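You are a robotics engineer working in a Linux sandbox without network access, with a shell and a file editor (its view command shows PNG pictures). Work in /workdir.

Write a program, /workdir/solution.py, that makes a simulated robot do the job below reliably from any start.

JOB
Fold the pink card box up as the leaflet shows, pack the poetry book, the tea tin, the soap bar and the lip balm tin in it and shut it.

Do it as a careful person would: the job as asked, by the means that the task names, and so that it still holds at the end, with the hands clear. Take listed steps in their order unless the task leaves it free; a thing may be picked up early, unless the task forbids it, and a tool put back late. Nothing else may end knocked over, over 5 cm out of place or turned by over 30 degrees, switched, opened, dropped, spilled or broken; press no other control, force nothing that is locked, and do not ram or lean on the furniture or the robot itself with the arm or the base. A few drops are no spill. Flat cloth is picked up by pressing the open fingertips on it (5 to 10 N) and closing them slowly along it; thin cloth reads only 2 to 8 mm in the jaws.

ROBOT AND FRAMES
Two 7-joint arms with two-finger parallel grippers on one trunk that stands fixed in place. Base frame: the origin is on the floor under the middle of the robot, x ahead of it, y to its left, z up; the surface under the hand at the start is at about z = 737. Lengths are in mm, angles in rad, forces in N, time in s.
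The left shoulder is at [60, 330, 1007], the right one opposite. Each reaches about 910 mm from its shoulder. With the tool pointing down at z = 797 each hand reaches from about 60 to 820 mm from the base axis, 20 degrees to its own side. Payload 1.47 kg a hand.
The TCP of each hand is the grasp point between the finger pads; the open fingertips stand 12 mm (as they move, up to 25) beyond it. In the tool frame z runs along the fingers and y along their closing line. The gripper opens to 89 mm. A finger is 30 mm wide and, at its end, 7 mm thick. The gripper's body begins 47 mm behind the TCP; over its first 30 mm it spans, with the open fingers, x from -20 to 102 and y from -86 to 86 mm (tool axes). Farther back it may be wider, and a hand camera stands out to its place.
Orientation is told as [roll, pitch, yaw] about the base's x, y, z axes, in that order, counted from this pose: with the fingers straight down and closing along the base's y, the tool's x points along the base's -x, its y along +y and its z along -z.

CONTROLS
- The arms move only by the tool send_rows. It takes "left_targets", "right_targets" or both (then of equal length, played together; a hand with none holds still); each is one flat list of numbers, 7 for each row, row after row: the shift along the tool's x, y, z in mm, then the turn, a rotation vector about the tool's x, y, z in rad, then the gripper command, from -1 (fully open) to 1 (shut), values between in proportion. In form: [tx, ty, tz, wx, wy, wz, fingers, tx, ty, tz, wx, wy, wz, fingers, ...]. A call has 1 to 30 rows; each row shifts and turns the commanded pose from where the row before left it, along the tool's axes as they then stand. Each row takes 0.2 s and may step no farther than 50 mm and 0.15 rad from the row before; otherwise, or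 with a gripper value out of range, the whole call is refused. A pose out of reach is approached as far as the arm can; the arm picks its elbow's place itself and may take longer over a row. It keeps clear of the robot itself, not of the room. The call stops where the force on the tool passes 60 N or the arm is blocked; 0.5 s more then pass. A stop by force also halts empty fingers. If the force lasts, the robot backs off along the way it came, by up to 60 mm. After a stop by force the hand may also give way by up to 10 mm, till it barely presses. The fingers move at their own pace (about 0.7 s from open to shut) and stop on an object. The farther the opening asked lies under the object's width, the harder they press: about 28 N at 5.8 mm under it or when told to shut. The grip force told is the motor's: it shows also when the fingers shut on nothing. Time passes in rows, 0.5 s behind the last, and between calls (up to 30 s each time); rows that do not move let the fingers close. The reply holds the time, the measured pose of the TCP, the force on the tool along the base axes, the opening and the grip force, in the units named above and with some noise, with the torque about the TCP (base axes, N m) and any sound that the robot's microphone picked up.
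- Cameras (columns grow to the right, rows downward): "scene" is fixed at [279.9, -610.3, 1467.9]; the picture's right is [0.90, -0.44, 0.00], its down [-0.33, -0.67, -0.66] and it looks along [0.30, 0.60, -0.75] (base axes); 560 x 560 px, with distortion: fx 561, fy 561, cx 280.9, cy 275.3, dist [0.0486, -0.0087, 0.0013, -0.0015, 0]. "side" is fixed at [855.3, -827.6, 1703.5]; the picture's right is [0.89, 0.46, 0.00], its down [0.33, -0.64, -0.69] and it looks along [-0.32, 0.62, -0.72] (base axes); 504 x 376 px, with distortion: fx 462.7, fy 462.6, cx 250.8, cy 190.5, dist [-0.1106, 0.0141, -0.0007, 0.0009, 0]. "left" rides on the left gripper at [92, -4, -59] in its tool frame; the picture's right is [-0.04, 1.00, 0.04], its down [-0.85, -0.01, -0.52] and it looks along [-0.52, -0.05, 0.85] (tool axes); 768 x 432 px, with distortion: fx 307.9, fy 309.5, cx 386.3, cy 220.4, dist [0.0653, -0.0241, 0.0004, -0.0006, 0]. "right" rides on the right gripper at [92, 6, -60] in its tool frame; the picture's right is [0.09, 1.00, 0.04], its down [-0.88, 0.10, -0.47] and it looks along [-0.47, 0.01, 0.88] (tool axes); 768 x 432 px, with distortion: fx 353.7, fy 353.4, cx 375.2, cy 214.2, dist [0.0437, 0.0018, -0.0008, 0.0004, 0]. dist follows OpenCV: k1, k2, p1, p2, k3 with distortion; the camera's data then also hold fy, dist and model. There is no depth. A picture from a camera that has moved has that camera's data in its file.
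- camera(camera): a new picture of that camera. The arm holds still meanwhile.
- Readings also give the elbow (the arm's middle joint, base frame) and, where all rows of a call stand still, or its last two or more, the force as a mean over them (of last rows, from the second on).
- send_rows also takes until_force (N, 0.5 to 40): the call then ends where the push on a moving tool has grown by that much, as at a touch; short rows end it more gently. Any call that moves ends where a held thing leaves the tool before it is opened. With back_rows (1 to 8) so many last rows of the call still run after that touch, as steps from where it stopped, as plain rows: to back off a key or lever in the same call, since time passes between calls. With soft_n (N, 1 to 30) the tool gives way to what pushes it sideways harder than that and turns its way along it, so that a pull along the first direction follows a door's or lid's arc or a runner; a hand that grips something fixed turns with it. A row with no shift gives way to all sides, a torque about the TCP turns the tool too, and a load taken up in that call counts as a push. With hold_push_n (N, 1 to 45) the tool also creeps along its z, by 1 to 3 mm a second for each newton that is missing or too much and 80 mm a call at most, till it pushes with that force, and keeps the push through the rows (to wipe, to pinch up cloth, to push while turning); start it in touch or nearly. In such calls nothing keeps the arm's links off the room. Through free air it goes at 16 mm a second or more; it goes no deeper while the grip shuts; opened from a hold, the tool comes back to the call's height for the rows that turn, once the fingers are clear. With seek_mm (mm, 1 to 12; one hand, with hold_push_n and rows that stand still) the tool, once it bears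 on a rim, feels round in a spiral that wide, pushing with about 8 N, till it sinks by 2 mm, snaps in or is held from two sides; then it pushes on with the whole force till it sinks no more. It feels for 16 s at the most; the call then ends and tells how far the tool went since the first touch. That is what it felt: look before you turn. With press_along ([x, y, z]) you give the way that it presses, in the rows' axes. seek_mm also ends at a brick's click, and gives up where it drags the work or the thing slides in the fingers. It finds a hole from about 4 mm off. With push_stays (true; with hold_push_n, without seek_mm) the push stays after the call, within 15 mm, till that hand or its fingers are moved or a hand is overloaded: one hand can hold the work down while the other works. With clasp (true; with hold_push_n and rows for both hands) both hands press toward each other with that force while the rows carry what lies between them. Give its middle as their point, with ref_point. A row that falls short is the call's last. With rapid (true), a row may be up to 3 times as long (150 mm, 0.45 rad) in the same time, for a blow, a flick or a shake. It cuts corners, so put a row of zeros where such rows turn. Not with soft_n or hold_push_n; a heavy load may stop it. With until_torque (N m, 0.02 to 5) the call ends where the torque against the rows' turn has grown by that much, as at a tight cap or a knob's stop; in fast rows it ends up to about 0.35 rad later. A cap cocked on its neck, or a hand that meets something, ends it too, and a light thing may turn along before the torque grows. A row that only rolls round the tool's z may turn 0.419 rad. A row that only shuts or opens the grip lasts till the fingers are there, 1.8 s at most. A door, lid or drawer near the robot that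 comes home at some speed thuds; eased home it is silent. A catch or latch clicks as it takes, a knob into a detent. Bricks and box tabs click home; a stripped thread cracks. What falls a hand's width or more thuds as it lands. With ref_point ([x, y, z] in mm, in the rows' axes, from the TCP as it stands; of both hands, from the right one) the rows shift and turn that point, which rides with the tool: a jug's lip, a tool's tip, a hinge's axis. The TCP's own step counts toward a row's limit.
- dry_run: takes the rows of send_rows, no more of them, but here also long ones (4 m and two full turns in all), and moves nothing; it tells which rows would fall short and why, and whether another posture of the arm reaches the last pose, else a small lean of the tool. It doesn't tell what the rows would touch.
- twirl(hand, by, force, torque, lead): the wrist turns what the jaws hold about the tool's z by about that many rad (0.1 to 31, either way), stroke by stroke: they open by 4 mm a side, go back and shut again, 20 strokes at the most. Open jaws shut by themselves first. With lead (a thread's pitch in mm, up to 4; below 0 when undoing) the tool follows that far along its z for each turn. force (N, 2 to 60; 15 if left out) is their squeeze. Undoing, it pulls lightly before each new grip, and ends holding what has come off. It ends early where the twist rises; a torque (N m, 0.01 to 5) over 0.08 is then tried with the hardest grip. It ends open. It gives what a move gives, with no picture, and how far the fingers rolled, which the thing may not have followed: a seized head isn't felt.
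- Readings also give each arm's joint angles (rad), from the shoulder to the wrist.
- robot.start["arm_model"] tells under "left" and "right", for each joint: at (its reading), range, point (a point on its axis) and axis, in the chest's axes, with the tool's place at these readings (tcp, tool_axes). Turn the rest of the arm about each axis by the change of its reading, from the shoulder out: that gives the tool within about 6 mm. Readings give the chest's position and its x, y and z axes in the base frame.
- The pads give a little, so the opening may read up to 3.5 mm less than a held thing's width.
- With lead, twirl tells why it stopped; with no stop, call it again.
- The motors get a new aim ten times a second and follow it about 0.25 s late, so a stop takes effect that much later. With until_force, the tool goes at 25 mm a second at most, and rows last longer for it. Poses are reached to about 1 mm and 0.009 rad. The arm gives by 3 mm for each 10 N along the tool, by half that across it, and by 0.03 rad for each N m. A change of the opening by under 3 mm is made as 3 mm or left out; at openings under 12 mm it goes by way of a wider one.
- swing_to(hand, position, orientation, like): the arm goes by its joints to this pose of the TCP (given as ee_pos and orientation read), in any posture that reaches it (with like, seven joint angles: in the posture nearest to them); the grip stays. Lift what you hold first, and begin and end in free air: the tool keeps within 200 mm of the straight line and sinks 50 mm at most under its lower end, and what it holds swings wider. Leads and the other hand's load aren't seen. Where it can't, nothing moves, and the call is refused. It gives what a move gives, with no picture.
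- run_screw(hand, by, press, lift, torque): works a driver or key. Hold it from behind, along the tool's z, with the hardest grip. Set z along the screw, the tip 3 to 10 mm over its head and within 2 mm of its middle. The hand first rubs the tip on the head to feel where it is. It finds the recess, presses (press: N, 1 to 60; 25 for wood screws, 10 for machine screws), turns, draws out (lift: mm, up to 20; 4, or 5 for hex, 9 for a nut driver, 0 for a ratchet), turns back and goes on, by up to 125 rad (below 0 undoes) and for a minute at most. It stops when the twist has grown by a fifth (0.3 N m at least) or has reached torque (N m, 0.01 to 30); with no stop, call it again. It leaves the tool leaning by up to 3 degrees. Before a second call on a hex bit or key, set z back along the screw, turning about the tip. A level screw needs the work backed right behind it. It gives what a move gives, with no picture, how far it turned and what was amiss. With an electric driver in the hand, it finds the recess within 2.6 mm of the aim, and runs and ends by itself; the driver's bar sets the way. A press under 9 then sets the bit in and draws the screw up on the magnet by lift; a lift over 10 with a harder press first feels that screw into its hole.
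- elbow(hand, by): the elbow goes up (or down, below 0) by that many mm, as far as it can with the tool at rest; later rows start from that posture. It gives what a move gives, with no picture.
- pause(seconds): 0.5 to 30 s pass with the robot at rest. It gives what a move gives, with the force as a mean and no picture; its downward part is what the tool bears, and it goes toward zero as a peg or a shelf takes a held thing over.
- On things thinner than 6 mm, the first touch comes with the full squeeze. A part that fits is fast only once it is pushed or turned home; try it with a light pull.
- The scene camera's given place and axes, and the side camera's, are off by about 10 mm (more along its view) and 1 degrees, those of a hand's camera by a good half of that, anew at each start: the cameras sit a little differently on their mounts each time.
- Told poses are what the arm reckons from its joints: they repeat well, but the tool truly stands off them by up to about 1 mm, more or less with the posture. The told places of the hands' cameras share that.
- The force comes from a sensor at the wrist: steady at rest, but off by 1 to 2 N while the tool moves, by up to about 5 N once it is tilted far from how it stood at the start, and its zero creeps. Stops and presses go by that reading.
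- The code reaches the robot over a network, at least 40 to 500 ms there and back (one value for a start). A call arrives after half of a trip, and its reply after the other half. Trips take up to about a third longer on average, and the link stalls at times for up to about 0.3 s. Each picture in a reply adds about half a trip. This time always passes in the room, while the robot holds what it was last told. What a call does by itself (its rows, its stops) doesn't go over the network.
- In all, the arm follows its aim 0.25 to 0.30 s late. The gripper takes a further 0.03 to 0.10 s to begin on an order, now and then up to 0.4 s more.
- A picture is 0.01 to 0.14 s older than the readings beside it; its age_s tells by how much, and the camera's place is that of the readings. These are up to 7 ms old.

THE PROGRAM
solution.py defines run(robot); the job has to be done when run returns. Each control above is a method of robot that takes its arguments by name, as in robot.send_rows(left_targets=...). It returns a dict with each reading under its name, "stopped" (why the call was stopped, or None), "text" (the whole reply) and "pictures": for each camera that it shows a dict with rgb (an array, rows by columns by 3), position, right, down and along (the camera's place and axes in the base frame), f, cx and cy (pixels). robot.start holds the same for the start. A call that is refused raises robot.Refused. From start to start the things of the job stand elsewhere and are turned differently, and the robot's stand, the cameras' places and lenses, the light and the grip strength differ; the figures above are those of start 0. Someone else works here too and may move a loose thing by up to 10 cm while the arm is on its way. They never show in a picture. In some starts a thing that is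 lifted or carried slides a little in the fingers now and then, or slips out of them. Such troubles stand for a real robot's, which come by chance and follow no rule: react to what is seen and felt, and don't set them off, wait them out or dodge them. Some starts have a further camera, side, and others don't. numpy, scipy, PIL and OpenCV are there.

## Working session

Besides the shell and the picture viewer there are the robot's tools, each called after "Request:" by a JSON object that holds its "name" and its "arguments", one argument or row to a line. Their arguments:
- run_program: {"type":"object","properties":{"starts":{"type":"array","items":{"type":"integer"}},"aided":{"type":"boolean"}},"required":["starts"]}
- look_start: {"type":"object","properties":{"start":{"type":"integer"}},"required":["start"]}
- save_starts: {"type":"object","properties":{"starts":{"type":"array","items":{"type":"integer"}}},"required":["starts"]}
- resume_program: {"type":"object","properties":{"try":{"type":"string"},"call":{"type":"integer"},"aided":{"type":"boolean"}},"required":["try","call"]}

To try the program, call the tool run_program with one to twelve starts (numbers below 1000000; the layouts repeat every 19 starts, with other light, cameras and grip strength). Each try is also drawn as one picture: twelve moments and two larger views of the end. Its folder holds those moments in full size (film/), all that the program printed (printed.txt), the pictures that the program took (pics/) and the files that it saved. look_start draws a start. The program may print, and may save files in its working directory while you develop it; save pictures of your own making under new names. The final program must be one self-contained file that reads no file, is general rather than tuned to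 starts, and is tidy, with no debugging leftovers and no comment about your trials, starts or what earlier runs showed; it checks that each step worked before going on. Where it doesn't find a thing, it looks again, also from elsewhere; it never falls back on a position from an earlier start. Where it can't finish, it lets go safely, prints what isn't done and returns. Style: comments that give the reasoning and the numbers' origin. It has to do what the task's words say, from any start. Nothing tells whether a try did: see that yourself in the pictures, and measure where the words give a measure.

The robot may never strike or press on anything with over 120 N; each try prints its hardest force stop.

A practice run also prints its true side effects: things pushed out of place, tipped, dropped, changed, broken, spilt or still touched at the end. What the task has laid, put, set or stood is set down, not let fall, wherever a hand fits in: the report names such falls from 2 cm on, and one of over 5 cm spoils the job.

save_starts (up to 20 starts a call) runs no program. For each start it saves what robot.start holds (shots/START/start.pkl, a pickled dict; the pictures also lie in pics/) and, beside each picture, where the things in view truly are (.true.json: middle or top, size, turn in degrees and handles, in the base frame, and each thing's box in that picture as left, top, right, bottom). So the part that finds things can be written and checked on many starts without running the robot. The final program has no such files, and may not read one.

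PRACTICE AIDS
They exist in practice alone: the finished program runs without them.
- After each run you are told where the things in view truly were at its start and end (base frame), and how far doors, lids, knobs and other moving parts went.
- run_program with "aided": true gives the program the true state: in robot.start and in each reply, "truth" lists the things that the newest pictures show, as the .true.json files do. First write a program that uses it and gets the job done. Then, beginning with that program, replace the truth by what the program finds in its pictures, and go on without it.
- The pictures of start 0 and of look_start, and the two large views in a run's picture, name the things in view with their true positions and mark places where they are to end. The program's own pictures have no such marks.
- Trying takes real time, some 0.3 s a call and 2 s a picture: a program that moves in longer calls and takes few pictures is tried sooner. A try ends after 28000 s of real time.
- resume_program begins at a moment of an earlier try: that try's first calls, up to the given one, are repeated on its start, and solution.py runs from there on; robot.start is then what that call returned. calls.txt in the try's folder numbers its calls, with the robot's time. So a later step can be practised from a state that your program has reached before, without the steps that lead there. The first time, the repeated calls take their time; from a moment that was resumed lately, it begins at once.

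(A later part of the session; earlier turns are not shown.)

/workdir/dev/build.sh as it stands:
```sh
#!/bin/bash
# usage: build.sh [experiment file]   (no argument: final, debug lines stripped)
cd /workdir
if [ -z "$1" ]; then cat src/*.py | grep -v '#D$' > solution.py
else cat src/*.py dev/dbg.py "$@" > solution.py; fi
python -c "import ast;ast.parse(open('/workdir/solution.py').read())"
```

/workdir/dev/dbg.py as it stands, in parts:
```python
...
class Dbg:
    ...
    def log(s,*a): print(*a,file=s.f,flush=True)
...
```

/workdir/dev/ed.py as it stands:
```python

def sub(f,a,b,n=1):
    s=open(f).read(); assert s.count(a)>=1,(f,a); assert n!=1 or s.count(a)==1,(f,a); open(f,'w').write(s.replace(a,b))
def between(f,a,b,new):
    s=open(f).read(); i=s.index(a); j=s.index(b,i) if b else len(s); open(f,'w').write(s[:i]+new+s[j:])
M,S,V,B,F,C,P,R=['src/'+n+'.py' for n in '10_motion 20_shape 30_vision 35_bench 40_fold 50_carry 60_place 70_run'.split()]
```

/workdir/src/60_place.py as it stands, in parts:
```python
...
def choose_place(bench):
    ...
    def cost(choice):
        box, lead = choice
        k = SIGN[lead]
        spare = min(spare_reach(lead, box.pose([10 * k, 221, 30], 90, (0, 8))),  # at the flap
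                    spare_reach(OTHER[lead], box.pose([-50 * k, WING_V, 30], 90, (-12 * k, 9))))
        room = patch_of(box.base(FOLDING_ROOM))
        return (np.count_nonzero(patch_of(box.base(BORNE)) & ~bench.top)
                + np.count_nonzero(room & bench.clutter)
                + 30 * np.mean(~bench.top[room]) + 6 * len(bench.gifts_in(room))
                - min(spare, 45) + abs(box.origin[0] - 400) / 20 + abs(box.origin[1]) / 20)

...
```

View /tmp/v.png

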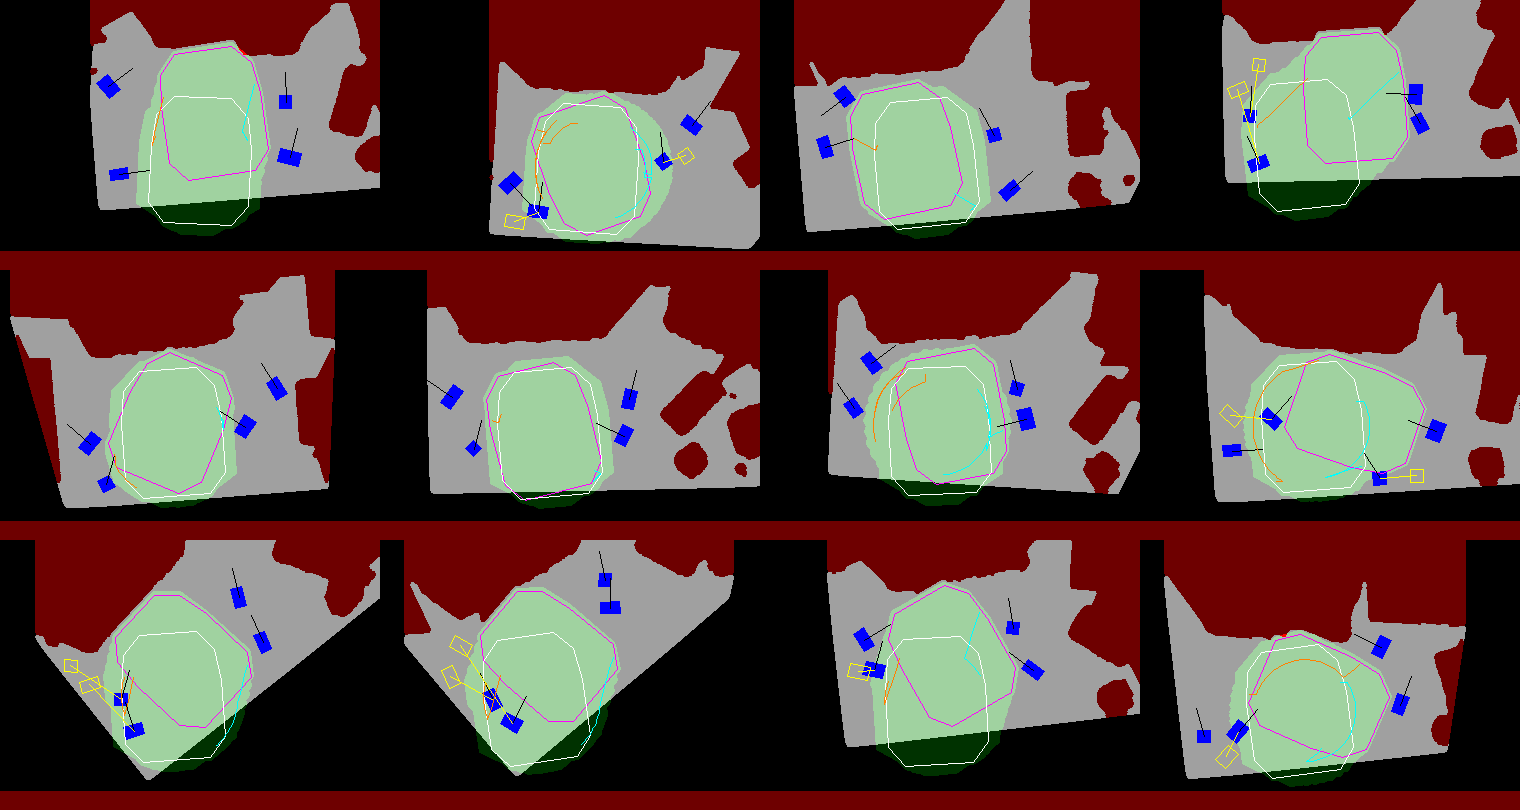

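```bash
cd /workdir && python - <<'E'
exec(open('/workdir/dev/ed.py').read())
sub(P,'''                - min(spare, 45) + abs(box.origin[0] - 400) / 20 + abs(box.origin[1]) / 20)''','''                + np.linalg.norm(box.origin - bench.box.origin) / 40
                + abs(box.origin[0] - 400) / 20 + abs(box.origin[1]) / 20 - min(spare, 45))''')
E
cat > dev/sum.py <<'E'
"""anomalies of the runs whose folder begins with the given prefixes"""
import sys,glob,re
for pre in sys.argv[1:]:
  for d in sorted(glob.glob(f'/workdir/runs/{pre}*')):
    print('#',d.split('/')[-1],open(d+'/printed.txt').read().strip()[-300:]); step=''; el=0; last=None
    for l in open(d+'/log.txt'):
        l=l.strip()
        if l.startswith('=='): step=l; continue
        if ' elbow ' in l and 'TEXT' not in l: el+=.5; continue
        m=re.search(r'seen v\d+ ([\d.]+)',l); lo=re.search(r'lowered (-?[\d.]+)',l)
        odd=any(k in l for k in('TROUBLE','WRONG','POOR','STOP','LOST','STATE','park','goal')) or ('TEXT' in l and 'click' not in l and 'grown by' not in l and 'elbow went' not in l) or (m and float(m[1])<.8) or (lo and abs(float(lo[1]))>2.5) or ('fly miss' in l and max(map(float,re.findall(r'[\d.]+',l)))>4)
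        if l.startswith('pick'):
            odd=odd or l.split()[1]==last; last=l.split()[1]
        if odd:
            if step: print(step); step=''
            print('  ',l.replace('; the commanded pose is now the measured one','').replace(' (the readings are from after the stop)','').replace('out of reach, approached as far as the arm can','OOR')[:170])
    print('   elbows',el)
E
dev/build.sh dev/none.py
```

```text
(no output)
```

Request:
{"name": "run_program", "arguments": {
  "starts": [1008,1029,1038,1040],
  "aided": true
}}

```text
start 1008: the program ran to its end; ended at 1018 s after 485 calls; force stops 0; side effects: none; picture: runs/042_start1008/film.png
truly, at the start (base frame, mm): pink card box middle [471.0, -55.0, 742.0], turned 109.0 degrees; poetry book middle [381.0, 177.0, 748.0], turned -137.0 degrees; pink card box inside top [470.0, -55.0, 743.0], turned 109.0 degrees; tea tin middle [553.0, -366.0, 750.0], turned -37.0 degrees; soap bar middle [293.0, 94.0, 749.0], turned 171.0 degrees; lip balm tin middle [442.0, -281.0, 749.0], turned -56.0 degrees; pink card box right side middle [430.0, 67.0, 742.0], turned to 0.0 degrees (shut 90.0, open 0.0); pink card box right front ear middle [504.0, 92.0, 742.0], turned to -0.0 degrees (shut 90.0, open 0.0); pink card box right back ear middle [359.0, 42.0, 742.0], turned to 0.0 degrees (shut 90.0, open 0.0); pink card box left back ear middle [442.0, -200.0, 742.0], turned to 0.0 degrees (shut 90.0, open 0.0); pink card box left lid wing middle [369.0, -214.0, 742.0], turned to 0.0 degrees (shut 90.0, open 0.0); pink card box front wall middle [543.0, -30.0, 742.0], turned to -0.0 degrees (shut 90.0, open 0.0); pink card box left side middle [513.0, -176.0, 742.0], turned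 to 0.0 degrees (shut 90.0, open 0.0); pink card box wall top middle [567.0, -22.0, 742.0], turned to -0.0 degrees (shut 90.0, open 0.0); pink card box inner wall middle [590.0, -14.0, 742.0], turned to -0.0 degrees (shut 90.0, open 0.0); pink card box right lid wing middle [293.0, 8.0, 742.0], turned to 0.0 degrees (shut 90.0, open 0.0)
truly, at the end (base frame, mm): pink card box middle [373.0, -41.0, 742.0], turned -102.0 degrees; poetry book middle [377.0, -59.0, 751.0], turned -101.0 degrees; pink card box inside top [375.0, -41.0, 743.0], turned -102.0 degrees; tea tin middle [384.0, -16.0, 753.0], turned 78.0 degrees; soap bar middle [390.0, 27.0, 752.0], turned 78.0 degrees; lip balm tin middle [365.0, -105.0, 752.0], turned 16.0 degrees; pink card box right lid wing middle [402.0, -152.0, 821.0], turned to 87.6 degrees (shut 90.0, open 0.0); pink card box left lid wing middle [445.0, 49.0, 821.0], turned to 87.8 degrees (shut 90.0, open 0.0); pink card box lid flap middle [418.0, -50.0, 885.0], turned to 12.7 degrees (shut 90.0, open 0.0); pink card box left side middle [395.0, 63.0, 763.0], turned to 90.2 degrees (shut 90.0, open 0.0); pink card box right side middle [351.0, -145.0, 763.0], turned to 90.0 degrees (shut 90.0, open 0.0); pink card box right back ear middle [407.0, -132.0, 763.0], turned to 86.9 degrees (shut 90.0, open 0.0); pink card box lid middle [439.0, -55.0, 823.0], turned to 53.9 degrees (shut 90.0, open 0.0); pink card box left back ear middle [441.0, 29.0, 763.0], turned to 87.3 degrees (shut 90.0, open 0.0); pink card box left front ear middle [340.0, 48.0, 763.0], turned to 89.6 degrees (shut 90.0, open 0.0); pink card box right front ear middle [307.0, -108.0, 763.0], turned to 89.5 degrees (shut 90.0, open 0.0)
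truly, parts that move: pink card box right side turns from 90 (shut) to 0 (open) degrees: 0 at the start, 0 to 152.3 on the way, 90 at the end; pink card box right front ear turns from 90 (shut) to 0 (open) degrees: -0 at the start, -51.2 to 152.8 on the way, 89.5 at the end; pink card box right back ear turns from 90 (shut) to 0 (open) degrees: 0 at the start, -51.1 to 151.4 on the way, 86.9 at the end; pink card box left back ear turns from 90 (shut) to 0 (open) degrees: 0 at the start, -55.2 to 153.3 on the way, 87.3 at the end; pink card box left lid wing turns from 90 (shut) to 0 (open) degrees: 0 at the start, 0 to 155.6 on the way, 87.8 at the end; pink card box front wall turns from 90 (shut) to 0 (open) degrees: -0 at the start, -0 to 90.6 on the way, 89.3 at the end; pink card box left side turns from 90 (shut) to 0 (open) degrees: 0 at the start, 0 to 153.5 on the way, 90.2 at the end; pink card box wall top turns from 90 (shut) to 0 (open) degrees: -0 at the start, -0 to 98.7 on the way, 93.8 at the end
Not done: the back wall does not stay folded

start 1029: the program ran to its end; ended at 793 s after 334 calls; force stops 0; side effects: none; picture: runs/042_start1029/film.png
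truly, at the start (base frame, mm): pink card box middle [594.0, -76.0, 743.0], turned -86.0 degrees; poetry book middle [645.0, -257.0, 750.0], turned -92.0 degrees; pink card box inside top [596.0, -76.0, 745.0], turned -86.0 degrees; tea tin middle [439.0, 213.0, 751.0], turned 22.0 degrees; soap bar middle [557.0, -270.0, 751.0], turned -61.0 degrees; lip balm tin middle [581.0, 238.0, 751.0], turned 17.0 degrees; pink card box right front ear middle [525.0, -209.0, 743.0], turned to -0.0 degrees (shut 90.0, open 0.0); pink card box right side middle [603.0, -204.0, 743.0], turned to 0.0 degrees (shut 90.0, open 0.0); pink card box inner wall middle [469.0, -85.0, 743.0], turned to -0.0 degrees (shut 90.0, open 0.0); pink card box wall top middle [494.0, -83.0, 743.0], turned to -0.0 degrees (shut 90.0, open 0.0); pink card box front wall middle [518.0, -81.0, 743.0], turned to -0.0 degrees (shut 90.0, open 0.0); battery cover middle [497.0, -502.0, 752.0], turned -75.0 degrees; pink card box left front ear middle [507.0, 46.0, 743.0], turned to -0.0 degrees (shut 90.0, open 0.0); pink card box right back ear middle [678.0, -198.0, 743.0], turned to 0.0 degrees (shut 90.0, open 0.0); small bulb middle [646.0, -475.0, 767.0], turned -114.0 degrees; pink card box left side middle [585.0, 52.0, 743.0], turned to 0.0 degrees (shut 90.0, open 0.0)
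truly, at the end (base frame, mm): pink card box middle [462.0, 70.0, 743.0], turned -84.0 degrees; poetry book middle [656.0, -274.0, 750.0], turned -93.0 degrees; pink card box inside top [463.0, 70.0, 745.0], turned -84.0 degrees; tea tin middle [669.0, 275.0, 751.0], turned 21.0 degrees; soap bar middle [452.0, 140.0, 754.0], turned 96.0 degrees; lip balm tin middle [437.0, -238.0, 751.0], turned 14.0 degrees; pink card box left lid wing middle [563.0, 183.0, 819.0], turned to 88.8 degrees (shut 90.0, open 0.0); pink card box lid flap middle [615.0, 86.0, 857.0], turned to 53.9 degrees (shut 90.0, open 0.0); pink card box left back ear middle [505.0, 157.0, 764.0], turned to 86.6 degrees (shut 90.0, open 0.0); pink card box lid middle [582.0, 82.0, 807.0], turned to -0.0 degrees (shut 90.0, open 0.0); pink card box left side middle [451.0, 176.0, 765.0], turned to 90.5 degrees (shut 90.0, open 0.0); pink card box back wall middle [531.0, 77.0, 758.0], turned to 43.4 degrees (shut 90.0, open 0.0); pink card box left front ear middle [403.0, 144.0, 765.0], turned to 89.6 degrees (shut 90.0, open 0.0); pink card box right lid wing middle [583.0, -19.0, 819.0], turned to 93.8 degrees (shut 90.0, open 0.0); pink card box wall top middle [411.0, 65.0, 786.0], turned to 94.7 degrees (shut 90.0, open 0.0); pink card box inner wall middle [415.0, 66.0, 765.0], turned to 84.3 degrees (shut 90.0, open 0.0)
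truly, parts that move: pink card box right front ear turns from 90 (shut) to 0 (open) degrees: -0 at the start, -56.4 to 153.1 on the way, 89.5 at the end; pink card box right side turns from 90 (shut) to 0 (open) degrees: 0 at the start, 0 to 153.8 on the way, 90.2 at the end; pink card box inner wall turns from 90 (shut) to 0 (open) degrees: -0 at the start, -0.9 to 108.7 on the way, 84.3 at the end; pink card box wall top turns from 90 (shut) to 0 (open) degrees: -0 at the start, -0.9 to 98.5 on the way, 94.7 at the end; pink card box front wall turns from 90 (shut) to 0 (open) degrees: -0 at the start, -0 to 90.7 on the way, 89.3 at the end; pink card box left front ear turns from 90 (shut) to 0 (open) degrees: -0 at the start, -52.4 to 153.5 on the way, 89.6 at the end; pink card box right back ear turns from 90 (shut) to 0 (open) degrees: 0 at the start, -56.4 to 149.6 on the way, 86.2 at the end; pink card box left side turns from 90 (shut) to 0 (open) degrees: 0 at the start, 0 to 152.7 on the way, 90.5 at the end
Not done: a hand does not reach its place

start 1038: the program ran to its end; ended at 576 s after 253 calls; force stops 0; side effects: none; picture: runs/042_start1038/film.png
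truly, at the start (base frame, mm): pink card box middle [559.0, 35.0, 736.0], turned -40.0 degrees; poetry book middle [379.0, 172.0, 742.0], turned 151.0 degrees; pink card box inside top [560.0, 37.0, 737.0], turned -40.0 degrees; tea tin middle [723.0, -121.0, 744.0], turned -178.0 degrees; soap bar middle [447.0, 230.0, 744.0], turned 116.0 degrees; lip balm tin middle [809.0, -106.0, 743.0], turned -137.0 degrees; pink card box left back ear middle [509.0, 175.0, 736.0], turned to 0.0 degrees (shut 90.0, open 0.0); pink card box left side middle [461.0, 118.0, 736.0], turned to 0.0 degrees (shut 90.0, open 0.0); pink card box left lid wing middle [565.0, 225.0, 736.0], turned to 0.0 degrees (shut 90.0, open 0.0); pink card box left front ear middle [411.0, 58.0, 736.0], turned to -0.0 degrees (shut 90.0, open 0.0); pink card box inner wall middle [478.0, -60.0, 736.0], turned to -0.0 degrees (shut 90.0, open 0.0); pink card box wall top middle [494.0, -42.0, 736.0], turned to -0.0 degrees (shut 90.0, open 0.0); pink card box front wall middle [510.0, -23.0, 736.0], turned to -0.0 degrees (shut 90.0, open 0.0); pink card box back wall middle [607.0, 93.0, 736.0], turned to -0.0 degrees (shut 90.0, open 0.0); pink card box right front ear middle [606.0, -107.0, 736.0], turned to -0.0 degrees (shut 90.0, open 0.0); pink card box lid middle [653.0, 147.0, 736.0], turned to -0.0 degrees (shut 90.0, open 0.0)
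truly, at the end (base frame, mm): pink card box middle [405.0, 84.0, 736.0], turned -81.0 degrees; poetry book middle [605.0, 329.0, 742.0], turned 151.0 degrees; pink card box inside top [407.0, 84.0, 737.0], turned -81.0 degrees; tea tin middle [723.0, -121.0, 744.0], turned -178.0 degrees; soap bar middle [508.0, 346.0, 744.0], turned 116.0 degrees; lip balm tin middle [809.0, -106.0, 743.0], turned -137.0 degrees; pink card box left side middle [389.0, 189.0, 757.0], turned to 90.0 degrees (shut 90.0, open 0.0); pink card box right side middle [421.0, -22.0, 757.0], turned to 88.9 degrees (shut 90.0, open 0.0); pink card box left back ear middle [444.0, 173.0, 757.0], turned to 87.7 degrees (shut 90.0, open 0.0); pink card box right back ear middle [468.0, 10.0, 758.0], turned to 88.0 degrees (shut 90.0, open 0.0); pink card box right front ear middle [365.0, -3.0, 758.0], turned to 86.4 degrees (shut 90.0, open 0.0); pink card box left front ear middle [342.0, 155.0, 757.0], turned to 88.5 degrees (shut 90.0, open 0.0); pink card box left lid wing middle [534.0, 222.0, 736.0], turned to 0.0 degrees (shut 90.0, open 0.0); pink card box right lid wing middle [570.0, -10.0, 736.0], turned to 0.0 degrees (shut 90.0, open 0.0); pink card box inner wall middle [336.0, 74.0, 783.0], turned to 44.5 degrees (shut 90.0, open 0.0); pink card box back wall middle [480.0, 96.0, 736.0], turned to 0.0 degrees (shut 90.0, open 0.0)
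truly, parts that move: pink card box left back ear turns from 90 (shut) to 0 (open) degrees: 0 at the start, -55.7 to 153.5 on the way, 87.7 at the end; pink card box left side turns from 90 (shut) to 0 (open) degrees: 0 at the start, 0 to 153.6 on the way, 90 at the end; pink card box left lid wing turns from 90 (shut) to 0 (open) degrees: 0 at the start, 0 to 0 on the way, 0 at the end; pink card box left front ear turns from 90 (shut) to 0 (open) degrees: -0 at the start, -55.7 to 155.2 on the way, 88.5 at the end; pink card box inner wall turns from 90 (shut) to 0 (open) degrees: -0 at the start, -0 to 85.6 on the way, 44.5 at the end; pink card box wall top turns from 90 (shut) to 0 (open) degrees: -0 at the start, -0 to 97.5 on the way, 57.2 at the end; pink card box front wall turns from 90 (shut) to 0 (open) degrees: -0 at the start, -0 to 90.7 on the way, 40.4 at the end; pink card box back wall turns from 90 (shut) to 0 (open) degrees: -0 at the start, -0 to 0.2 on the way, 0 at the end
Not done: the inner wall does not lie against the front wall

start 1040: the program ran to its end; ended at 887 s after 350 calls; force stops 0; side effects: none; picture: runs/042_start1040/film.png
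truly, at the start (base frame, mm): pink card box middle [434.0, 17.0, 733.0], turned -95.0 degrees; poetry book middle [488.0, -271.0, 740.0], turned -93.0 degrees; pink card box inside top [435.0, 17.0, 735.0], turned -95.0 degrees; tea tin middle [659.0, 208.0, 740.0], turned 95.0 degrees; soap bar middle [429.0, 266.0, 740.0], turned -145.0 degrees; lip balm tin middle [322.0, -209.0, 740.0], turned -20.0 degrees; pink card box right side middle [422.0, -110.0, 733.0], turned to 0.0 degrees (shut 90.0, open 0.0); pink card box right back ear middle [497.0, -117.0, 733.0], turned to 0.0 degrees (shut 90.0, open 0.0); pink card box right front ear middle [345.0, -103.0, 733.0], turned to -0.0 degrees (shut 90.0, open 0.0); pink card box right lid wing middle [571.0, -113.0, 733.0], turned to 0.0 degrees (shut 90.0, open 0.0); pink card box back wall middle [509.0, 11.0, 733.0], turned to -0.0 degrees (shut 90.0, open 0.0); pink card box front wall middle [358.0, 24.0, 733.0], turned to -0.0 degrees (shut 90.0, open 0.0); pink card box left side middle [445.0, 145.0, 733.0], turned to 0.0 degrees (shut 90.0, open 0.0); pink card box left front ear middle [368.0, 152.0, 733.0], turned to -0.0 degrees (shut 90.0, open 0.0); pink card box wall top middle [334.0, 27.0, 733.0], turned to -0.0 degrees (shut 90.0, open 0.0); pink card box lid middle [579.0, 4.0, 733.0], turned to -0.0 degrees (shut 90.0, open 0.0)
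truly, at the end (base frame, mm): pink card box middle [407.0, 30.0, 733.0], turned -89.0 degrees; poetry book middle [413.0, 5.0, 743.0], turned -88.0 degrees; pink card box inside top [408.0, 30.0, 735.0], turned -89.0 degrees; tea tin middle [409.0, 53.0, 743.0], turned 92.0 degrees; soap bar middle [410.0, 95.0, 743.0], turned 91.0 degrees; pink card box right lid wing middle [414.0, -72.0, 761.0], turned to 92.8 degrees (shut 90.0, open 0.0); pink card box left lid wing middle [409.0, 131.0, 761.0], turned to 90.9 degrees (shut 90.0, open 0.0); pink card box right side middle [409.0, -77.0, 755.0], turned to 90.3 degrees (shut 90.0, open 0.0); pink card box left side middle [404.0, 136.0, 755.0], turned to 90.3 degrees (shut 90.0, open 0.0); pink card box left back ear middle [456.0, 113.0, 754.0], turned to 89.4 degrees (shut 90.0, open 0.0); pink card box right back ear middle [460.0, -51.0, 754.0], turned to 89.4 degrees (shut 90.0, open 0.0); pink card box left front ear middle [354.0, 108.0, 754.0], turned to 89.6 degrees (shut 90.0, open 0.0); pink card box lid middle [414.0, 30.0, 776.0], turned to 92.7 degrees (shut 90.0, open 0.0); pink card box back wall middle [462.0, 31.0, 755.0], turned to 87.0 degrees (shut 90.0, open 0.0); pink card box wall top middle [356.0, 28.0, 776.0], turned to 94.6 degrees (shut 90.0, open 0.0); pink card box lid flap middle [364.0, 28.0, 759.0], turned to 86.6 degrees (shut 90.0, open 0.0)
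truly, parts that move: pink card box right side turns from 90 (shut) to 0 (open) degrees: 0 at the start, 0 to 150.5 on the way, 90.3 at the end; pink card box right back ear turns from 90 (shut) to 0 (open) degrees: 0 at the start, -44.3 to 151.4 on the way, 89.4 at the end; pink card box right front ear turns from 90 (shut) to 0 (open) degrees: -0 at the start, -44.3 to 154.6 on the way, 89.6 at the end; pink card box right lid wing turns from 90 (shut) to 0 (open) degrees: 0 at the start, 0 to 157 on the way, 92.8 at the end; pink card box back wall turns from 90 (shut) to 0 (open) degrees: -0 at the start, -0 to 90.6 on the way, 87 at the end; pink card box front wall turns from 90 (shut) to 0 (open) degrees: -0 at the start, -0 to 90.7 on the way, 89.3 at the end; pink card box left side turns from 90 (shut) to 0 (open) degrees: 0 at the start, 0 to 151.1 on the way, 90.3 at the end; pink card box left front ear turns from 90 (shut) to 0 (open) degrees: -0 at the start, -46.7 to 153 on the way, 89.6 at the end
```

```bash
cd /workdir; python dev/sum.py 042 | cut -c1-200
```

```text
# 042_start1008 Not done: the back wall does not stay folded
   [2] TEXT right hand OOR: row 1
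   goal [388.  -50.  740.5] -94 right
   park soap bar [267. 192.] 0.0
   park poetry book [600. 156.] 0.6380112106556837
   [71] TEXT left hand OOR: row 1
== [294] 626s pack the soap bar
   [297] TEXT left hand OOR: row 1
== [314] 663s pack the tea tin
   [329] seen v32 0.72 err[-1.1 0.3] 0.5
   [331] lowered 3.7 r tip[-26.5 3.4 10.5] F[ 0. -0.2 1.2] w59.1 box[ 1.1 -0.3 1.5] -95 0
== [378] 784s shut the lid
   WRONG ['back wall', 'lid']
   WRONG ['back wall', 'lid']
   [452] TEXT right hand OOR: row 1
   WRONG ['back wall', 'lid']
   STATE BW=52 FW=89 IW=85 LBE=87 LFE=90 LLW=88 LS=90 L=54 LF=13 RBE=87 RFE=90 RLW=88 RS=90 WT=94
   elbows 4.0
# 042_start1029 Not done: a hand does not reach its place
   [2] TEXT right hand OOR: row 1
   goal [460.   70.  741.8] -84 left
   park tea tin [666. 276.] 0.0
   park poetry book [ 654. -273.] 0.0
   pick lip balm tin left 352 0 [578.8 240.5]
   pick lip balm tin left 349 0 [482.1 264.1]
   park lip balm tin [ 435. -237.] 0.0
== [193] 460s fold the back wall up
   [195] TEXT left hand OOR: row 1
== [232] 560s fold the left wing
   TROUBLE a panel does not come up from the table
   WRONG ['left wing']
== [299] 720s pack the soap bar
   [301] TEXT left hand OOR: row 1
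   [317] seen v30 0.79 err[-3. -4.4] -0.1 right side=96/90 right front ear=84/90 inner wall=90/84 left wing=79/89 flap=60/54
== [323] 768s pack the tea tin
   [329] TEXT left hand OOR: row 12 (row 12: joint 6 at its end (1 is at the shoulder); short by 24.0 mm and 0.07 rad)
   fly miss {'left': 23.6}
   [331] TEXT left hand OOR: row 1 (row 1: joint 6 at its end (1 is at the shoulder); short by 22.0 mm and 0.07 rad)
   fly miss {'left': 21.6}
   [333] TEXT left hand OOR: row 1 (row 1: joint 6 at its end (1 is at the shoulder); short by 21.0 mm and 0.07 rad)
   fly miss {'left': 20.7}
   STATE BW=43 FW=89 IW=84 LBE=87 LFE=90 LLW=89 LS=90 L=-0 LF=54 RBE=86 RFE=90 RLW=94 RS=90 WT=95
   elbows 3.0
# 042_start1038 Not done: the inner wall does not lie against the front wall
   goal [418.   90.  734.4] -82 left
   park soap bar [507. 345.] 0.0
   park poetry book [606. 327.] 2.2944691807002044
   [46] TEXT right hand OOR: row 1
== [161] 370s fold the front wall up
   [165] TEXT stopped in row 3 (left hand): the held thing left the tool
== [175] 403s roll the inner wall in
   TROUBLE the inner wall does not lie against the front wall
   WRONG ['front wall', 'wall top']
   [197] TEXT left hand OOR: row 1
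   [205] TEXT left hand OOR: row 1
   [216] TEXT stopped in row 3 (right hand): the held thing left the tool
   [218] TEXT stopped in row 3 (right hand): the held thing left the tool
   TROUBLE the inner wall does not lie against the front wall
   WRONG ['front wall', 'wall top', 'inner wall']
   [231] TEXT left hand OOR: row 1
   [237] TEXT stopped in row 4 (right hand): the held thing left the tool
   [243] TEXT stopped in row 3 (right hand): the held thing left the tool
   [245] TEXT stopped in row 3 (right hand): the held thing left the tool
   TROUBLE the inner wall does not lie against the front wall
   WRONG ['front wall', 'wall top', 'inner wall']
   STATE BW=0 FW=40 IW=44 LBE=88 LFE=88 LLW=0 LS=90 L=-0 LF=-0 RBE=88 RFE=86 RLW=0 RS=89 WT=57
   elbows 4.0
# 042_start1040 
   [2] TEXT left hand OOR: row 1
   goal [406.   30.  731.9] -88 left
== [275] 708s pack the poetry book
   [297] TEXT right hand OOR: row 1
== [298] 760s pack the lip balm tin
   [302] TEXT right hand OOR: row 1
   [304] TEXT right hand OOR: row 1
== [318] 800s shut the lid
   [321] TEXT right hand OOR: row 1
   STATE BW=87 FW=89 IW=84 LBE=89 LFE=90 LLW=91 LS=90 L=93 LF=87 RBE=89 RFE=90 RLW=93 RS=90 WT=95
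   elbows 5.0
```

```bash
cd /workdir && grep -B1 -A1 "TEXT.*out of reach.*row 1$" runs/042_start1008/log.txt | cut -c1-170 | head -12; echo; sed -n '/shut the lid/,$p' runs/042_start1008/log.txt | cut -c1-210 | head -22; echo; sed -n '/shut the lid/,$p' runs/042_start1040/log.txt | cut -c1-210
```

```text
  [1] elbow right -157 z1232 j[ 1.5 -0.9 -0.5  2.3 -0.4  1.6 -2. ] 2.4
  [2] TEXT right hand out of reach, approached as far as the arm can: row 1
  [2] elbow right -72 z1257 j[ 1.1 -0.7 -0.3  2.3 -0.2  1.5 -2.3] 3.7
--
  [70] elbow left 153 z1258 j[ 1.5 -0.7 -0.9  2.5 -0.6  1.1 -1.2] 136.2
  [71] TEXT left hand out of reach, approached as far as the arm can: row 1
  [71] elbow left 61 z1292 j[ 1.  -0.4 -0.5  2.5 -0.2  1.  -1.5] 137.6
--
  [296] elbow left 169 z1197 j[ 1.2 -1.  -0.6  2.8 -0.5  1.3 -0.8] 636.9
  [297] TEXT left hand out of reach, approached as far as the arm can: row 1
  [297] elbow left 69 z1235 j[ 0.8 -0.9 -0.3  2.8 -0.2  1.2 -1.1] 638.1
--

== [378] 784s shut the lid
  fly miss {'right': 2.0}
[386] press l tip[-22. -66.3 40.1] F[ 0.4 -1.3 21.2] w0.0 box[ 1.7 -0.4 1.5] -95 0
[388] up l tip[-21.9 -67.6 40. ] F[-0.6 -3.2 20.6] w0.0 r tip[ 30.4 47.9 118.5] F[-0.2 2.1 1.2] w0.0 BW=91 L=13 box[ 1.7 -0.4 2.5] -95 2
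[390] pinned r tip[30.9 49.3 47.8] F[-1. 4.8 18.9] w0.0 L=57 RBE=92 box[ 1.7 -0.4 1.5] -95 0
[397] 24 l tip[-21.9 -56.1 62.7] F[ -4.5 -12.8 4. ] w0.0 r tip[32.3 51. 45.4] F[ 1.4 12. 13.6] w0.0 BW=86 L=82 RBE=89 box[ 0.9 -3.5 1.5] -97 0
[400] 15 l tip[-19.2 -53.1 51.8] F[-1. -0.9 5.2] w0.0 r tip[31.6 45.8 45.8] F[ 1.5 4.4 19.8] w0.0 BW=91 L=85 LF=29 box[ 1. -4.5 1.5] -97 0
[401] off l tip[-20.1 -72.5 48.2] F[-0.2 -0.7 0.8] w0.0 r tip[31.6 47.6 45.7] F[ 1.4 0.7 23.6] w0.0 BW=88 LF=38 box[-0. -4.6 1.5] -97 0
[404] press l tip[-75.2 -35.4 51.3] F[ 0. 0. 12.9] w0.0 L=90 LF=10 box[-0. -4.6 1.5] -97 0
  fly miss {'left': 3.1}
[414] seen v40 1.00 err[0.4 0.4] -0.0 flap=88/23
WRONG ['back wall', 'lid']
[419] press l tip[-20.7 -67.9 39.4] F[-0.7 -0.5 25.3] w0.0 BW=52 L=53 LF=23 box[-0.4 -0.4 1.5] -97 0
[421] up l tip[-20.6 -68. 39.4] F[-0.7 -0.6 25.6] w0.0 r tip[ 29.8 47.9 118.2] F[-0.2 0.5 0.7] w0.0 BW=60 L=58 box[-0.4 -0.4 1.5] -97 0
[423] pinned r tip[31.1 49.6 47.3] F[ 0. 3.1 16.4] w0.0 BW=91 L=60 LF=27 RBE=93 RLW=88 box[ 0.7 -1.2 1.5] -98 0
[430] 24 l tip[-20. -52.1 60.6] F[-0.8 -0.3 0.6] w0.0 r tip[30.5 47. 45. ] F[ 0.5 4.5 14. ] w0.0 L=80 RBE=90 box[-1.8 -5.6 1.5] -99 0
[433] 15 l tip[-19. -54.5 49.6] F[-2.5 -0.2 7.2] w0.0 r tip[30.4 46.8 45. ] F[ 1. 4.5 15.7] w0.0 L=87 LF=15 box[-1.7 -6.6 1.5] -99 0
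[434] off l tip[-19.3 -73.8 46.2] F[-1.4 -1.3 4.3] w0.0 r tip[30.4 47.2 45.1] F[ 0.5 -1.7 23. ] w0.0 LF=19 box[-1.7 -6.6 1.5] -99 0
[437] press l tip[-75.1 -36. 49.7] F[-2.4 0.5 18.1] w0.0 BW=88 LLW=88 L=91 box[-1.7 -6.6 1.5] -99 0
  fly miss {'left': 1.7}
  fly miss {'right': 1.7}
[449] seen v41 1.00 err[0.3 1.9] -0.1 flap=88/13 lid=46/54

== [318] 800s shut the lid
  [320] elbow right -223 z1204 j[ 2.  -0.9 -1.2  2.5 -0.9  1.3 -1.8] 806.6
  [321] TEXT right hand out of reach, approached as far as the arm can: row 1
  [321] elbow right -55 z1297 j[ 1.2 -0.4 -0.5  2.5 -0.2  0.9 -2.3] 808.6
[324] press r tip[ 21.3 -67.2 39.6] F[-1.5 1. 19.2] w0.0 box[-0.8 0.7 1.1] -90 0
[326] up l tip[-29.6 47.7 118.3] F[-0. 2. 0.2] w0.0 r tip[ 21.6 -69.5 39.5] F[ 0.1 -4.3 21.1] w0.0 BW=91 L=12 box[-0.8 -0.3 4.1] -90 3
[328] pinned l tip[-29.6 47.7 49.3] F[ 1.9 1.9 20.1] w0.0 LBE=90 L=57 box[-0.8 -0.3 1.1] -90 0
[335] 24 l tip[-29.6 48.2 47.5] F[-0.1 6.5 19.9] w0.0 r tip[ 20. -53.5 60.7] F[ 0.4 -6.2 -0.6] w0.0 L=66 LF=109 box[-0.8 -0.3 1.1] -90 0
[338] 15 l tip[-29.9 47.1 46.8] F[-0.5 6. 19.2] w0.0 r tip[ 20.8 -56.4 46. ] F[ 0.3 -4. -1.4] w0.0 L=75 box[ 0.2 -0.3 1.1] -89 0
[339] off l tip[-29.6 48.3 46.3] F[ 0.4 1.4 23.4] w0.0 r tip[ 19.7 -73. 45.9] F[-0.2 0.2 -1.7] w0.0 BW=88 L=83 LF=94 box[ 0.2 -1.3 1.1] -89 0
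[342] press r tip[ 75.2 -38. 47.6] F[-1.8 1.3 6.7] w0.0 L=92 LF=88 box[ 0.2 -1.3 1.1] -89 0
[350] seen v34 0.97 err[0.3 1. ] 0.2 wall top=101/95
STATE BW=87 FW=89 IW=84 LBE=89 LFE=90 LLW=91 LS=90 L=93 LF=87 RBE=89 RFE=90 RLW=93 RS=90 WT=95
```

```bash
cd /workdir && sed -n '/front wall up/,$p' runs/042_start1038/log.txt | cut -c1-190 | head -24; for s in 1008 1029 1040; do echo $s; sed -n '/front wall up/,/back wall up/p' runs/042_start$s/log.txt | cut -c1-190 | grep -v "^==\| in \|lifted"; done
```

```text
== [161] 370s fold the front wall up
[164] in l tip[ 18.7 -127.8 0.2] F[ 0.3 -8.7 1.5] w33.1 LBE=88 box[0.1 0.3 1.6] -82 0
  [165] TEXT stopped in row 3 (left hand): the held thing left the tool; the commanded pose is now the measured one
[166] lifted l tip[ 18.7 -112.3 38.6] F[ -4.3 -10.2 4.7] w34.0 FW=5 IW=15 WT=29 box[0.1 0.3 1.6] -82 0
[172] step4 l tip[-17.9 -18.6 79.8] F[-2. -0.8 2.8] w31.9 FW=79 IW=9 WT=42 box[0.2 1.3 1.6] -82 0
[175] seen v18 0.97 err[-0.4 -0.1] -0.2 wall top=16/22
== [175] 403s roll the inner wall in
[179] rolled l tip[-19.6 -25.7 17.6] F[-0.1 5.7 8. ] w0.0 FW=88 IW=58 LS=90 RFE=90 RS=90 WT=97 box[0.4 0.1 1.6] -82 0
[181] press l tip[-21. -19. 4.6] F[ 0.6 2.1 18.1] w0.0 box[0.4 0.1 1.6] -82 0
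[186] pinch r tip[ 59.7 -48.5 8.4] F[-2.8 4.6 -0.4] w19.2 IW=86 WT=80 box[ 0.3 -0.9 1.6] -83 0
TROUBLE the inner wall does not lie against the front wall
  fly miss {'right': 1.5}
[195] seen v19 0.98 err[-0.4 -1.2] -0.2 wall top=50/57 inner wall=73/44
WRONG ['front wall', 'wall top']
  [196] elbow left -134 z1262 j[-0.4 -0.7  0.8  2.6  0.5  1.1  1.7] 450.9
  [197] TEXT left hand out of reach, approached as far as the arm can: row 1
  [197] elbow left -50 z1288 j[ 0.1 -0.5  0.3  2.6  0.2  1.   2. ] 452.4
  fly miss {'left': 1.6}
[202] press r tip[42.7 12.9 6.3] F[ 0. 0.3 27.2] w0.0 FW=51 IW=44 RFE=88 WT=57 box[0.4 1.2 1.6] -82 0
[203] seen v20 0.95 err[ 0.2 -0.9] 0.3 wall top=49/57 inner wall=73/44
  [204] elbow left -160 z1246 j[ 0.3 -0.7  0.9  2.8  0.3  0.7  2.6] 464.1
  [205] TEXT left hand out of reach, approached as far as the arm can: row 1
  [205] elbow left -67 z1283 j[ 0.7 -0.5  0.4  2.9 -0.2  0.7  3. ] 465.6
[208] rolled l tip[-21.9 -33.5 12.3] F[-0.3 0.3 0.3] w0.0 FW=43 box[0.8 0.8 1.6] -82 0
1008
[180] step4 r tip[ 16.7 -18.7 79.6] F[-0.2 -1.2 2.9] w32.1 FW=70 IW=10 WT=53 box[0.1 4. 1.5] -93 0
[183] seen v18 0.91 err[-0.9 0.6] -0.5 front wall=45/36 wall top=11/27
[187] rolled r tip[ 19.7 -25.5 18.3] F[ 0.4 7.2 10.5] w0.0 FW=90 IW=56 LFE=92 LS=91 RFE=92 RS=91 WT=99 box[ 0.9 -0.6 1.5] -93 0
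[189] press r tip[ 21.2 -19.1 4.6] F[-1.1 5.8 17. ] w0.0 IW=58 LFE=90 RFE=90 box[ 0.9 -0.6 1.5] -94 0
[194] pinch l tip[-59.9 -53.1 9.7] F[-1.2 -3.2 4.5] w9.7 IW=108 WT=72 box[ 1.1 -2.6 1.5] -94 0
  [197] TEXT heard: click, click
[199] press l tip[-60.1 -49.2 47.8] F[ 3. 1.5 23.6] w0.0 IW=85 WT=94 box[ 1.1 -2.6 1.5] -94 0
  fly miss {'right': 1.6}
[207] seen v19 1.00 err[-0.1 -0.2] -0.0
1029
[166] step4 l tip[-18.6 -19.8 79.2] F[ 1.3 -1.4 2.5] w31.8 FW=88 IW=8 RFE=89 WT=28 box[-1.2 -0.5 1.2] -85 0
  fly miss {'left': 1.5}
[171] seen v17 0.97 err[2. 2.6] 0.3
[175] rolled l tip[-20.7 -27.1 17.2] F[1.5 6.2 6.6] w0.0 FW=90 IW=56 LFE=92 LS=91 RS=90 WT=98 box[-2. -2.6 1.2] -85 0
[177] press l tip[-21.8 -19.3 4.4] F[ 1.7 3.3 17.4] w0.0 FW=88 LFE=90 box[-1. -2.7 1.2] -85 0
[182] pinch r tip[ 58.8 -52.5 8.3] F[ 0.7 -3. -1.2] w9.4 FW=90 IW=109 WT=72 box[-1.9 -1.6 1.2] -84 0
  [187] TEXT heard: click, click
[187] press r tip[ 59.5 -49.3 48.5] F[-3.3 1.1 24. ] w0.0 IW=85 WT=94 box[-2. -2.6 1.2] -84 0
[193] seen v18 0.94 err[-1.3 0.9] 0.1
1040
  fly miss {'left': 1.5}
[120] step4 l tip[-17.7 -18.5 78.6] F[ 1.3 -2.4 3. ] w32.0 FW=70 IW=11 WT=53 box[-0.1 4.2 1.1] -91 0
[123] seen v12 0.93 err[0.4 0.9] 0.4 right side=91/85 front wall=43/37 wall top=12/28 inner wall=7/2
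[127] rolled l tip[-20.4 -29. 16.3] F[0.8 4.9 7.5] w0.0 FW=91 IW=53 LFE=93 LS=92 RFE=93 RS=92 WT=99 box[-1.4 -4.9 1.1] -89 0
[129] press l tip[-21.5 -20.5 4.5] F[ 2.1 3.1 18.2] w0.0 FW=88 LFE=90 RFE=90 box[-1.4 -4.9 1.1] -89 0
[134] pinch r tip[ 59.6 -53.8 8.1] F[ 1.3 -3.5 -0.2] w9.6 FW=90 IW=108 WT=72 box[-2.4 -4.9 1.1] -89 0
  [137] TEXT heard: click, click
[139] press r tip[ 60.6 -49.5 46.6] F[-3.2 3.8 21.3] w0.0 IW=86 WT=93 box[-1.4 -5.9 1.1] -89 0
  fly miss {'left': 1.7}
[147] seen v13 1.00 err[0.8 1.1] 0.0 wall top=101/95
```

```bash
cd /workdir && grep -n "LF=" runs/042_start1008/log.txt | cut -c1-150 | head -4;  sed -n '/fold the right wing/,/fold the flap/p;/pack the tea/,$p' runs/042_start1029/log.txt | cut -c1-170 | head -36; grep " elbow " runs/042_start1029/log.txt; grep -h "slid" runs/042_*/log.txt | cut -c1-130 | head -12
```

```text
118:[273] lifted r tip[ 10. 200.6 26.4] F[-0.6 14.1 6. ] w34.3 LF=41 box[-3. 14.3 40.5] -95 46
119:[278] over r tip[ 54.4 181.6 30.7] F[0.2 4.6 1.1] w32.7 LF=78 box[-4. 13.2 40.5] -95 46
138:[323] gripped 60.0 r tip[306.7 187.4 5. ] F[-0.1 -0.1 0.8] w59.1 LF=44 box[0.6 0.4 1.5] -95 0
163:[400] 15 l tip[-19.2 -53.1 51.8] F[-1. -0.9 5.2] w0.0 r tip[31.6 45.8 45.8] F[ 1.5 4.4 19.8] w0.0 BW=91 L=85 LF=29 box[ 1. -4.5 1.5] -97 0
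== [212] 514s fold the right wing
  fly miss {'left': 1.6, 'right': 1.8}
[220] press l tip[-43.8 144.4 2.8] F[ 0.5 1.6 23.7] w0.0 BW=46 LBE=86 RBE=86 box[ 2. 16.9 40.2] -84 46
[221] seen v21 0.97 err[-1.2 0.2] -0.4
[223] in r tip[120.5 158.7 3.4] F[9.3 0.1 6.6] w33.6 box[ 1.1 16.4 40.2] -84 46
[224] lifted r tip[108.5 158.4 29.4] F[8.7 0.7 4.6] w33.6 RLW=49 box[ 1.1 16.4 40.2] -84 46
[229] over r tip[ 61.8 156.9 12.1] F[-0.1 1.3 2.3] w31.8 RLW=159 box[ 1.1 16.4 40.2] -84 46
[232] seen v22 0.89 err[-1.7 -0.2] 0.0
== [232] 560s fold the left wing
[238] press r tip[ 41.8 145.1 4.6] F[-1.1 -0.4 26.9] w0.0 RLW=94 box[ 1.7 16.8 40.2] -84 46
[239] seen v23 0.89 err[-3.1 -0.9] 0.1
[241] in l tip[-117.7 157.1 1.9] F[-6.1 -0.2 3.6] w33.2 box[ 3.1 17.4 40.2] -84 46
[242] lifted l tip[-101.5 156. 27.8] F[ 0.2 -0.2 0. ] w31.8 LLW=8 box[ 3.1 17.4 40.2] -84 46
[245] in l tip[-117.2 156.8 2.1] F[-6.9 -2.3 6. ] w33.2 box[ 3.1 17.4 40.2] -84 46
[246] lifted l tip[-103.5 156.1 26.1] F[-3.6 1.9 0.4] w32.9 LLW=56 box[ 3.1 17.4 40.2] -84 46
  fly miss {'left': 1.8}
[251] in l tip[-114.6 157.3 2.2] F[-8.7 -1.8 8.9] w33.6 LLW=19 box[ 3.1 17.4 40.2] -84 46
[252] lifted l tip[-99.6 153.7 23.2] F[-2.9 1.1 -0.7] w32.5 LLW=62 box[ 3.1 17.4 40.2] -84 46
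TROUBLE a panel does not come up from the table
[258] seen v24 1.00 err[-1.6 1. ] 0.0 inner wall=89/84
WRONG ['left wing']
[262] press r tip[ 41.3 145.8 4.2] F[-1.4 -0.2 26.8] w0.0 LLW=29 box[ 1.6 15.5 40.2] -84 46
[263] seen v25 0.89 err[-3.2 -0.6] 0.2 inner wall=89/84
[267] over l tip[-60.4 158.8 14. ] F[-0.2 0.5 2.3] w31.8 LLW=151 box[ 3.3 17.2 40.2] -84 46
  fly miss {'left': 1.9}
[272] seen v26 0.91 err[-2.8 -0.8] 1.0 inner wall=89/84 left wing=80/89
== [272] 654s fold the flap
== [323] 768s pack the tea tin
pick tea tin left 382 0 [661.6 279.2]
  fly miss {'right': 1.9}
  [329] TEXT left hand out of reach, approached as far as the arm can: row 12 (row 12: joint 6 at its end (1 is at the shoulder); short by 24.0 mm and 0.07 rad)
  fly miss {'left': 23.6}
  [331] TEXT left hand out of reach, approached as far as the arm can: row 1 (row 1: joint 6 at its end (1 is at the shoulder); short by 22.0 mm and 0.07 rad)
  fly miss {'left': 21.6}
  [333] TEXT left hand out of reach, approached as far as the arm can: row 1 (row 1: joint 6 at its end (1 is at the shoulder); short by 21.0 mm and 0.07 rad)
  fly miss {'left': 20.7}
  [1] elbow right -145 z1237 j[ 1.4 -0.8 -0.5  2.3 -0.3  1.6 -2. ] 2.5
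  [2] elbow right -38 z1261 j[ 0.9 -0.7 -0.1  2.3 -0.1  1.5 -2.4] 4.1
  [194] elbow left 186 z1230 j[-1.3  0.7  1.7  2.2 -0.8  1.2  0.9] 468.8
  [195] elbow left 65 z1295 j[-1.5  0.2  1.8  2.2 -0.3  1.   0.6] 470.3
  [300] elbow left 181 z1232 j[-1.7  0.8  2.1  2.1  2.5 -1.5 -0.9] 725.3
  [301] elbow left 55 z1299 j[-2.4  0.3  2.3  2.   2.9 -1.3 -1.6] 727.0
[49] slide l tip[ 120.6 -115.5 -0.5] F[ 0.7 -0. 2.8] w0.0 r tip[-137.1 108.5 0. ] F[-0.9 0.6 3.1] w0.0 box[-0.1 0.3 1.5] 109 0
[51] slid l tip[237.3 79.9 -0.3] F[ 0.3 -1.2 3.7] w0.0 r tip[-84.5 -35.4 -0.1] F[-0.9 1.5 3.6] w0.0 box[76.4 28.9 1.5] 169 0
[62] slide l tip[-119.4 -115.1 -0.4] F[-0. -0.4 2.6] w0.0 r tip[138.2 109.2 0.1] F[1.1 0.3 2.9] w0.0 box[ 0. -1.3 1.5] 169 0
[63] slid l tip[ 93. -134.3 -0.4] F[-0.3 0.1 4. ] w0.0 r tip[ 0.4 195.4 0. ] F[ 2.3 -0.1 6.7] w0.0 box[36.4 26.2 1.5] -128 0
[77] slide l tip[-120.6 -114.4 -0.2] F[-0.4 -1.2 3.8] w0.0 r tip[136.8 110. -0.1] F[1. 0.7 2.7] w0.0 box[0. 0.2 1.5] -128 0
[78] slid l tip[ -10.2 -130.5 -0.3] F[-1. 0.2 3.6] w0.0 r tip[ 78.4 197.7 0.1] F[ 1. -0.8 3.1] w0.0 box[23.6 33.5 1.5] -95 0
[76] slide l tip[-138. 109.9 1.4] F[-2.6 0.1 4.6] w0.0 r tip[137.9 110.4 0.2] F[1.8 0.8 2.8] w0.0 box[ 1. -1. 1.2] -86 0
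[78] slid l tip[-294.7 -19.8 1.2] F[2.3 1.1 6.9] w0.0 r tip[-20.7 -12.7 0.2] F[ 3.9 -2.7 7.7] w0.0 box[-152.4 -124.2 1.2] -85 0
[50] slide l tip[-136.9 108.8 0.3] F[0.1 0.2 0.2] w0.0 r tip[ 120.4 -115. -0.1] F[ 1.6 -1.4 2.8] w0.0 box[0.5 0.2 1.6] -40 0
[52] slid l tip[-170.8 125. 2.9] F[-6.1 -1.7 8.9] w0.0 r tip[-131.9 -214.4 -1.3] F[ 0.1 -0.1 -0.4] w0.0 box[-57.5 -5.4 1.6] -60 0
[63] slide l tip[-137.5 109.3 0.1] F[-1.7 1. 3.4] w0.0 r tip[137.6 110.1 0. ] F[1.4 1.1 1.7] w0.0 box[0.6 0.1 1.6] -60 0
[65] slid l tip[-150.2 81.1 0.2] F[-2.3 -0.6 3.8] w0.0 r tip[104.8 -18. -0.1] F[0.3 1.6 2.5] w0.0 box[-58. -73.6 1.6] -81 0
```

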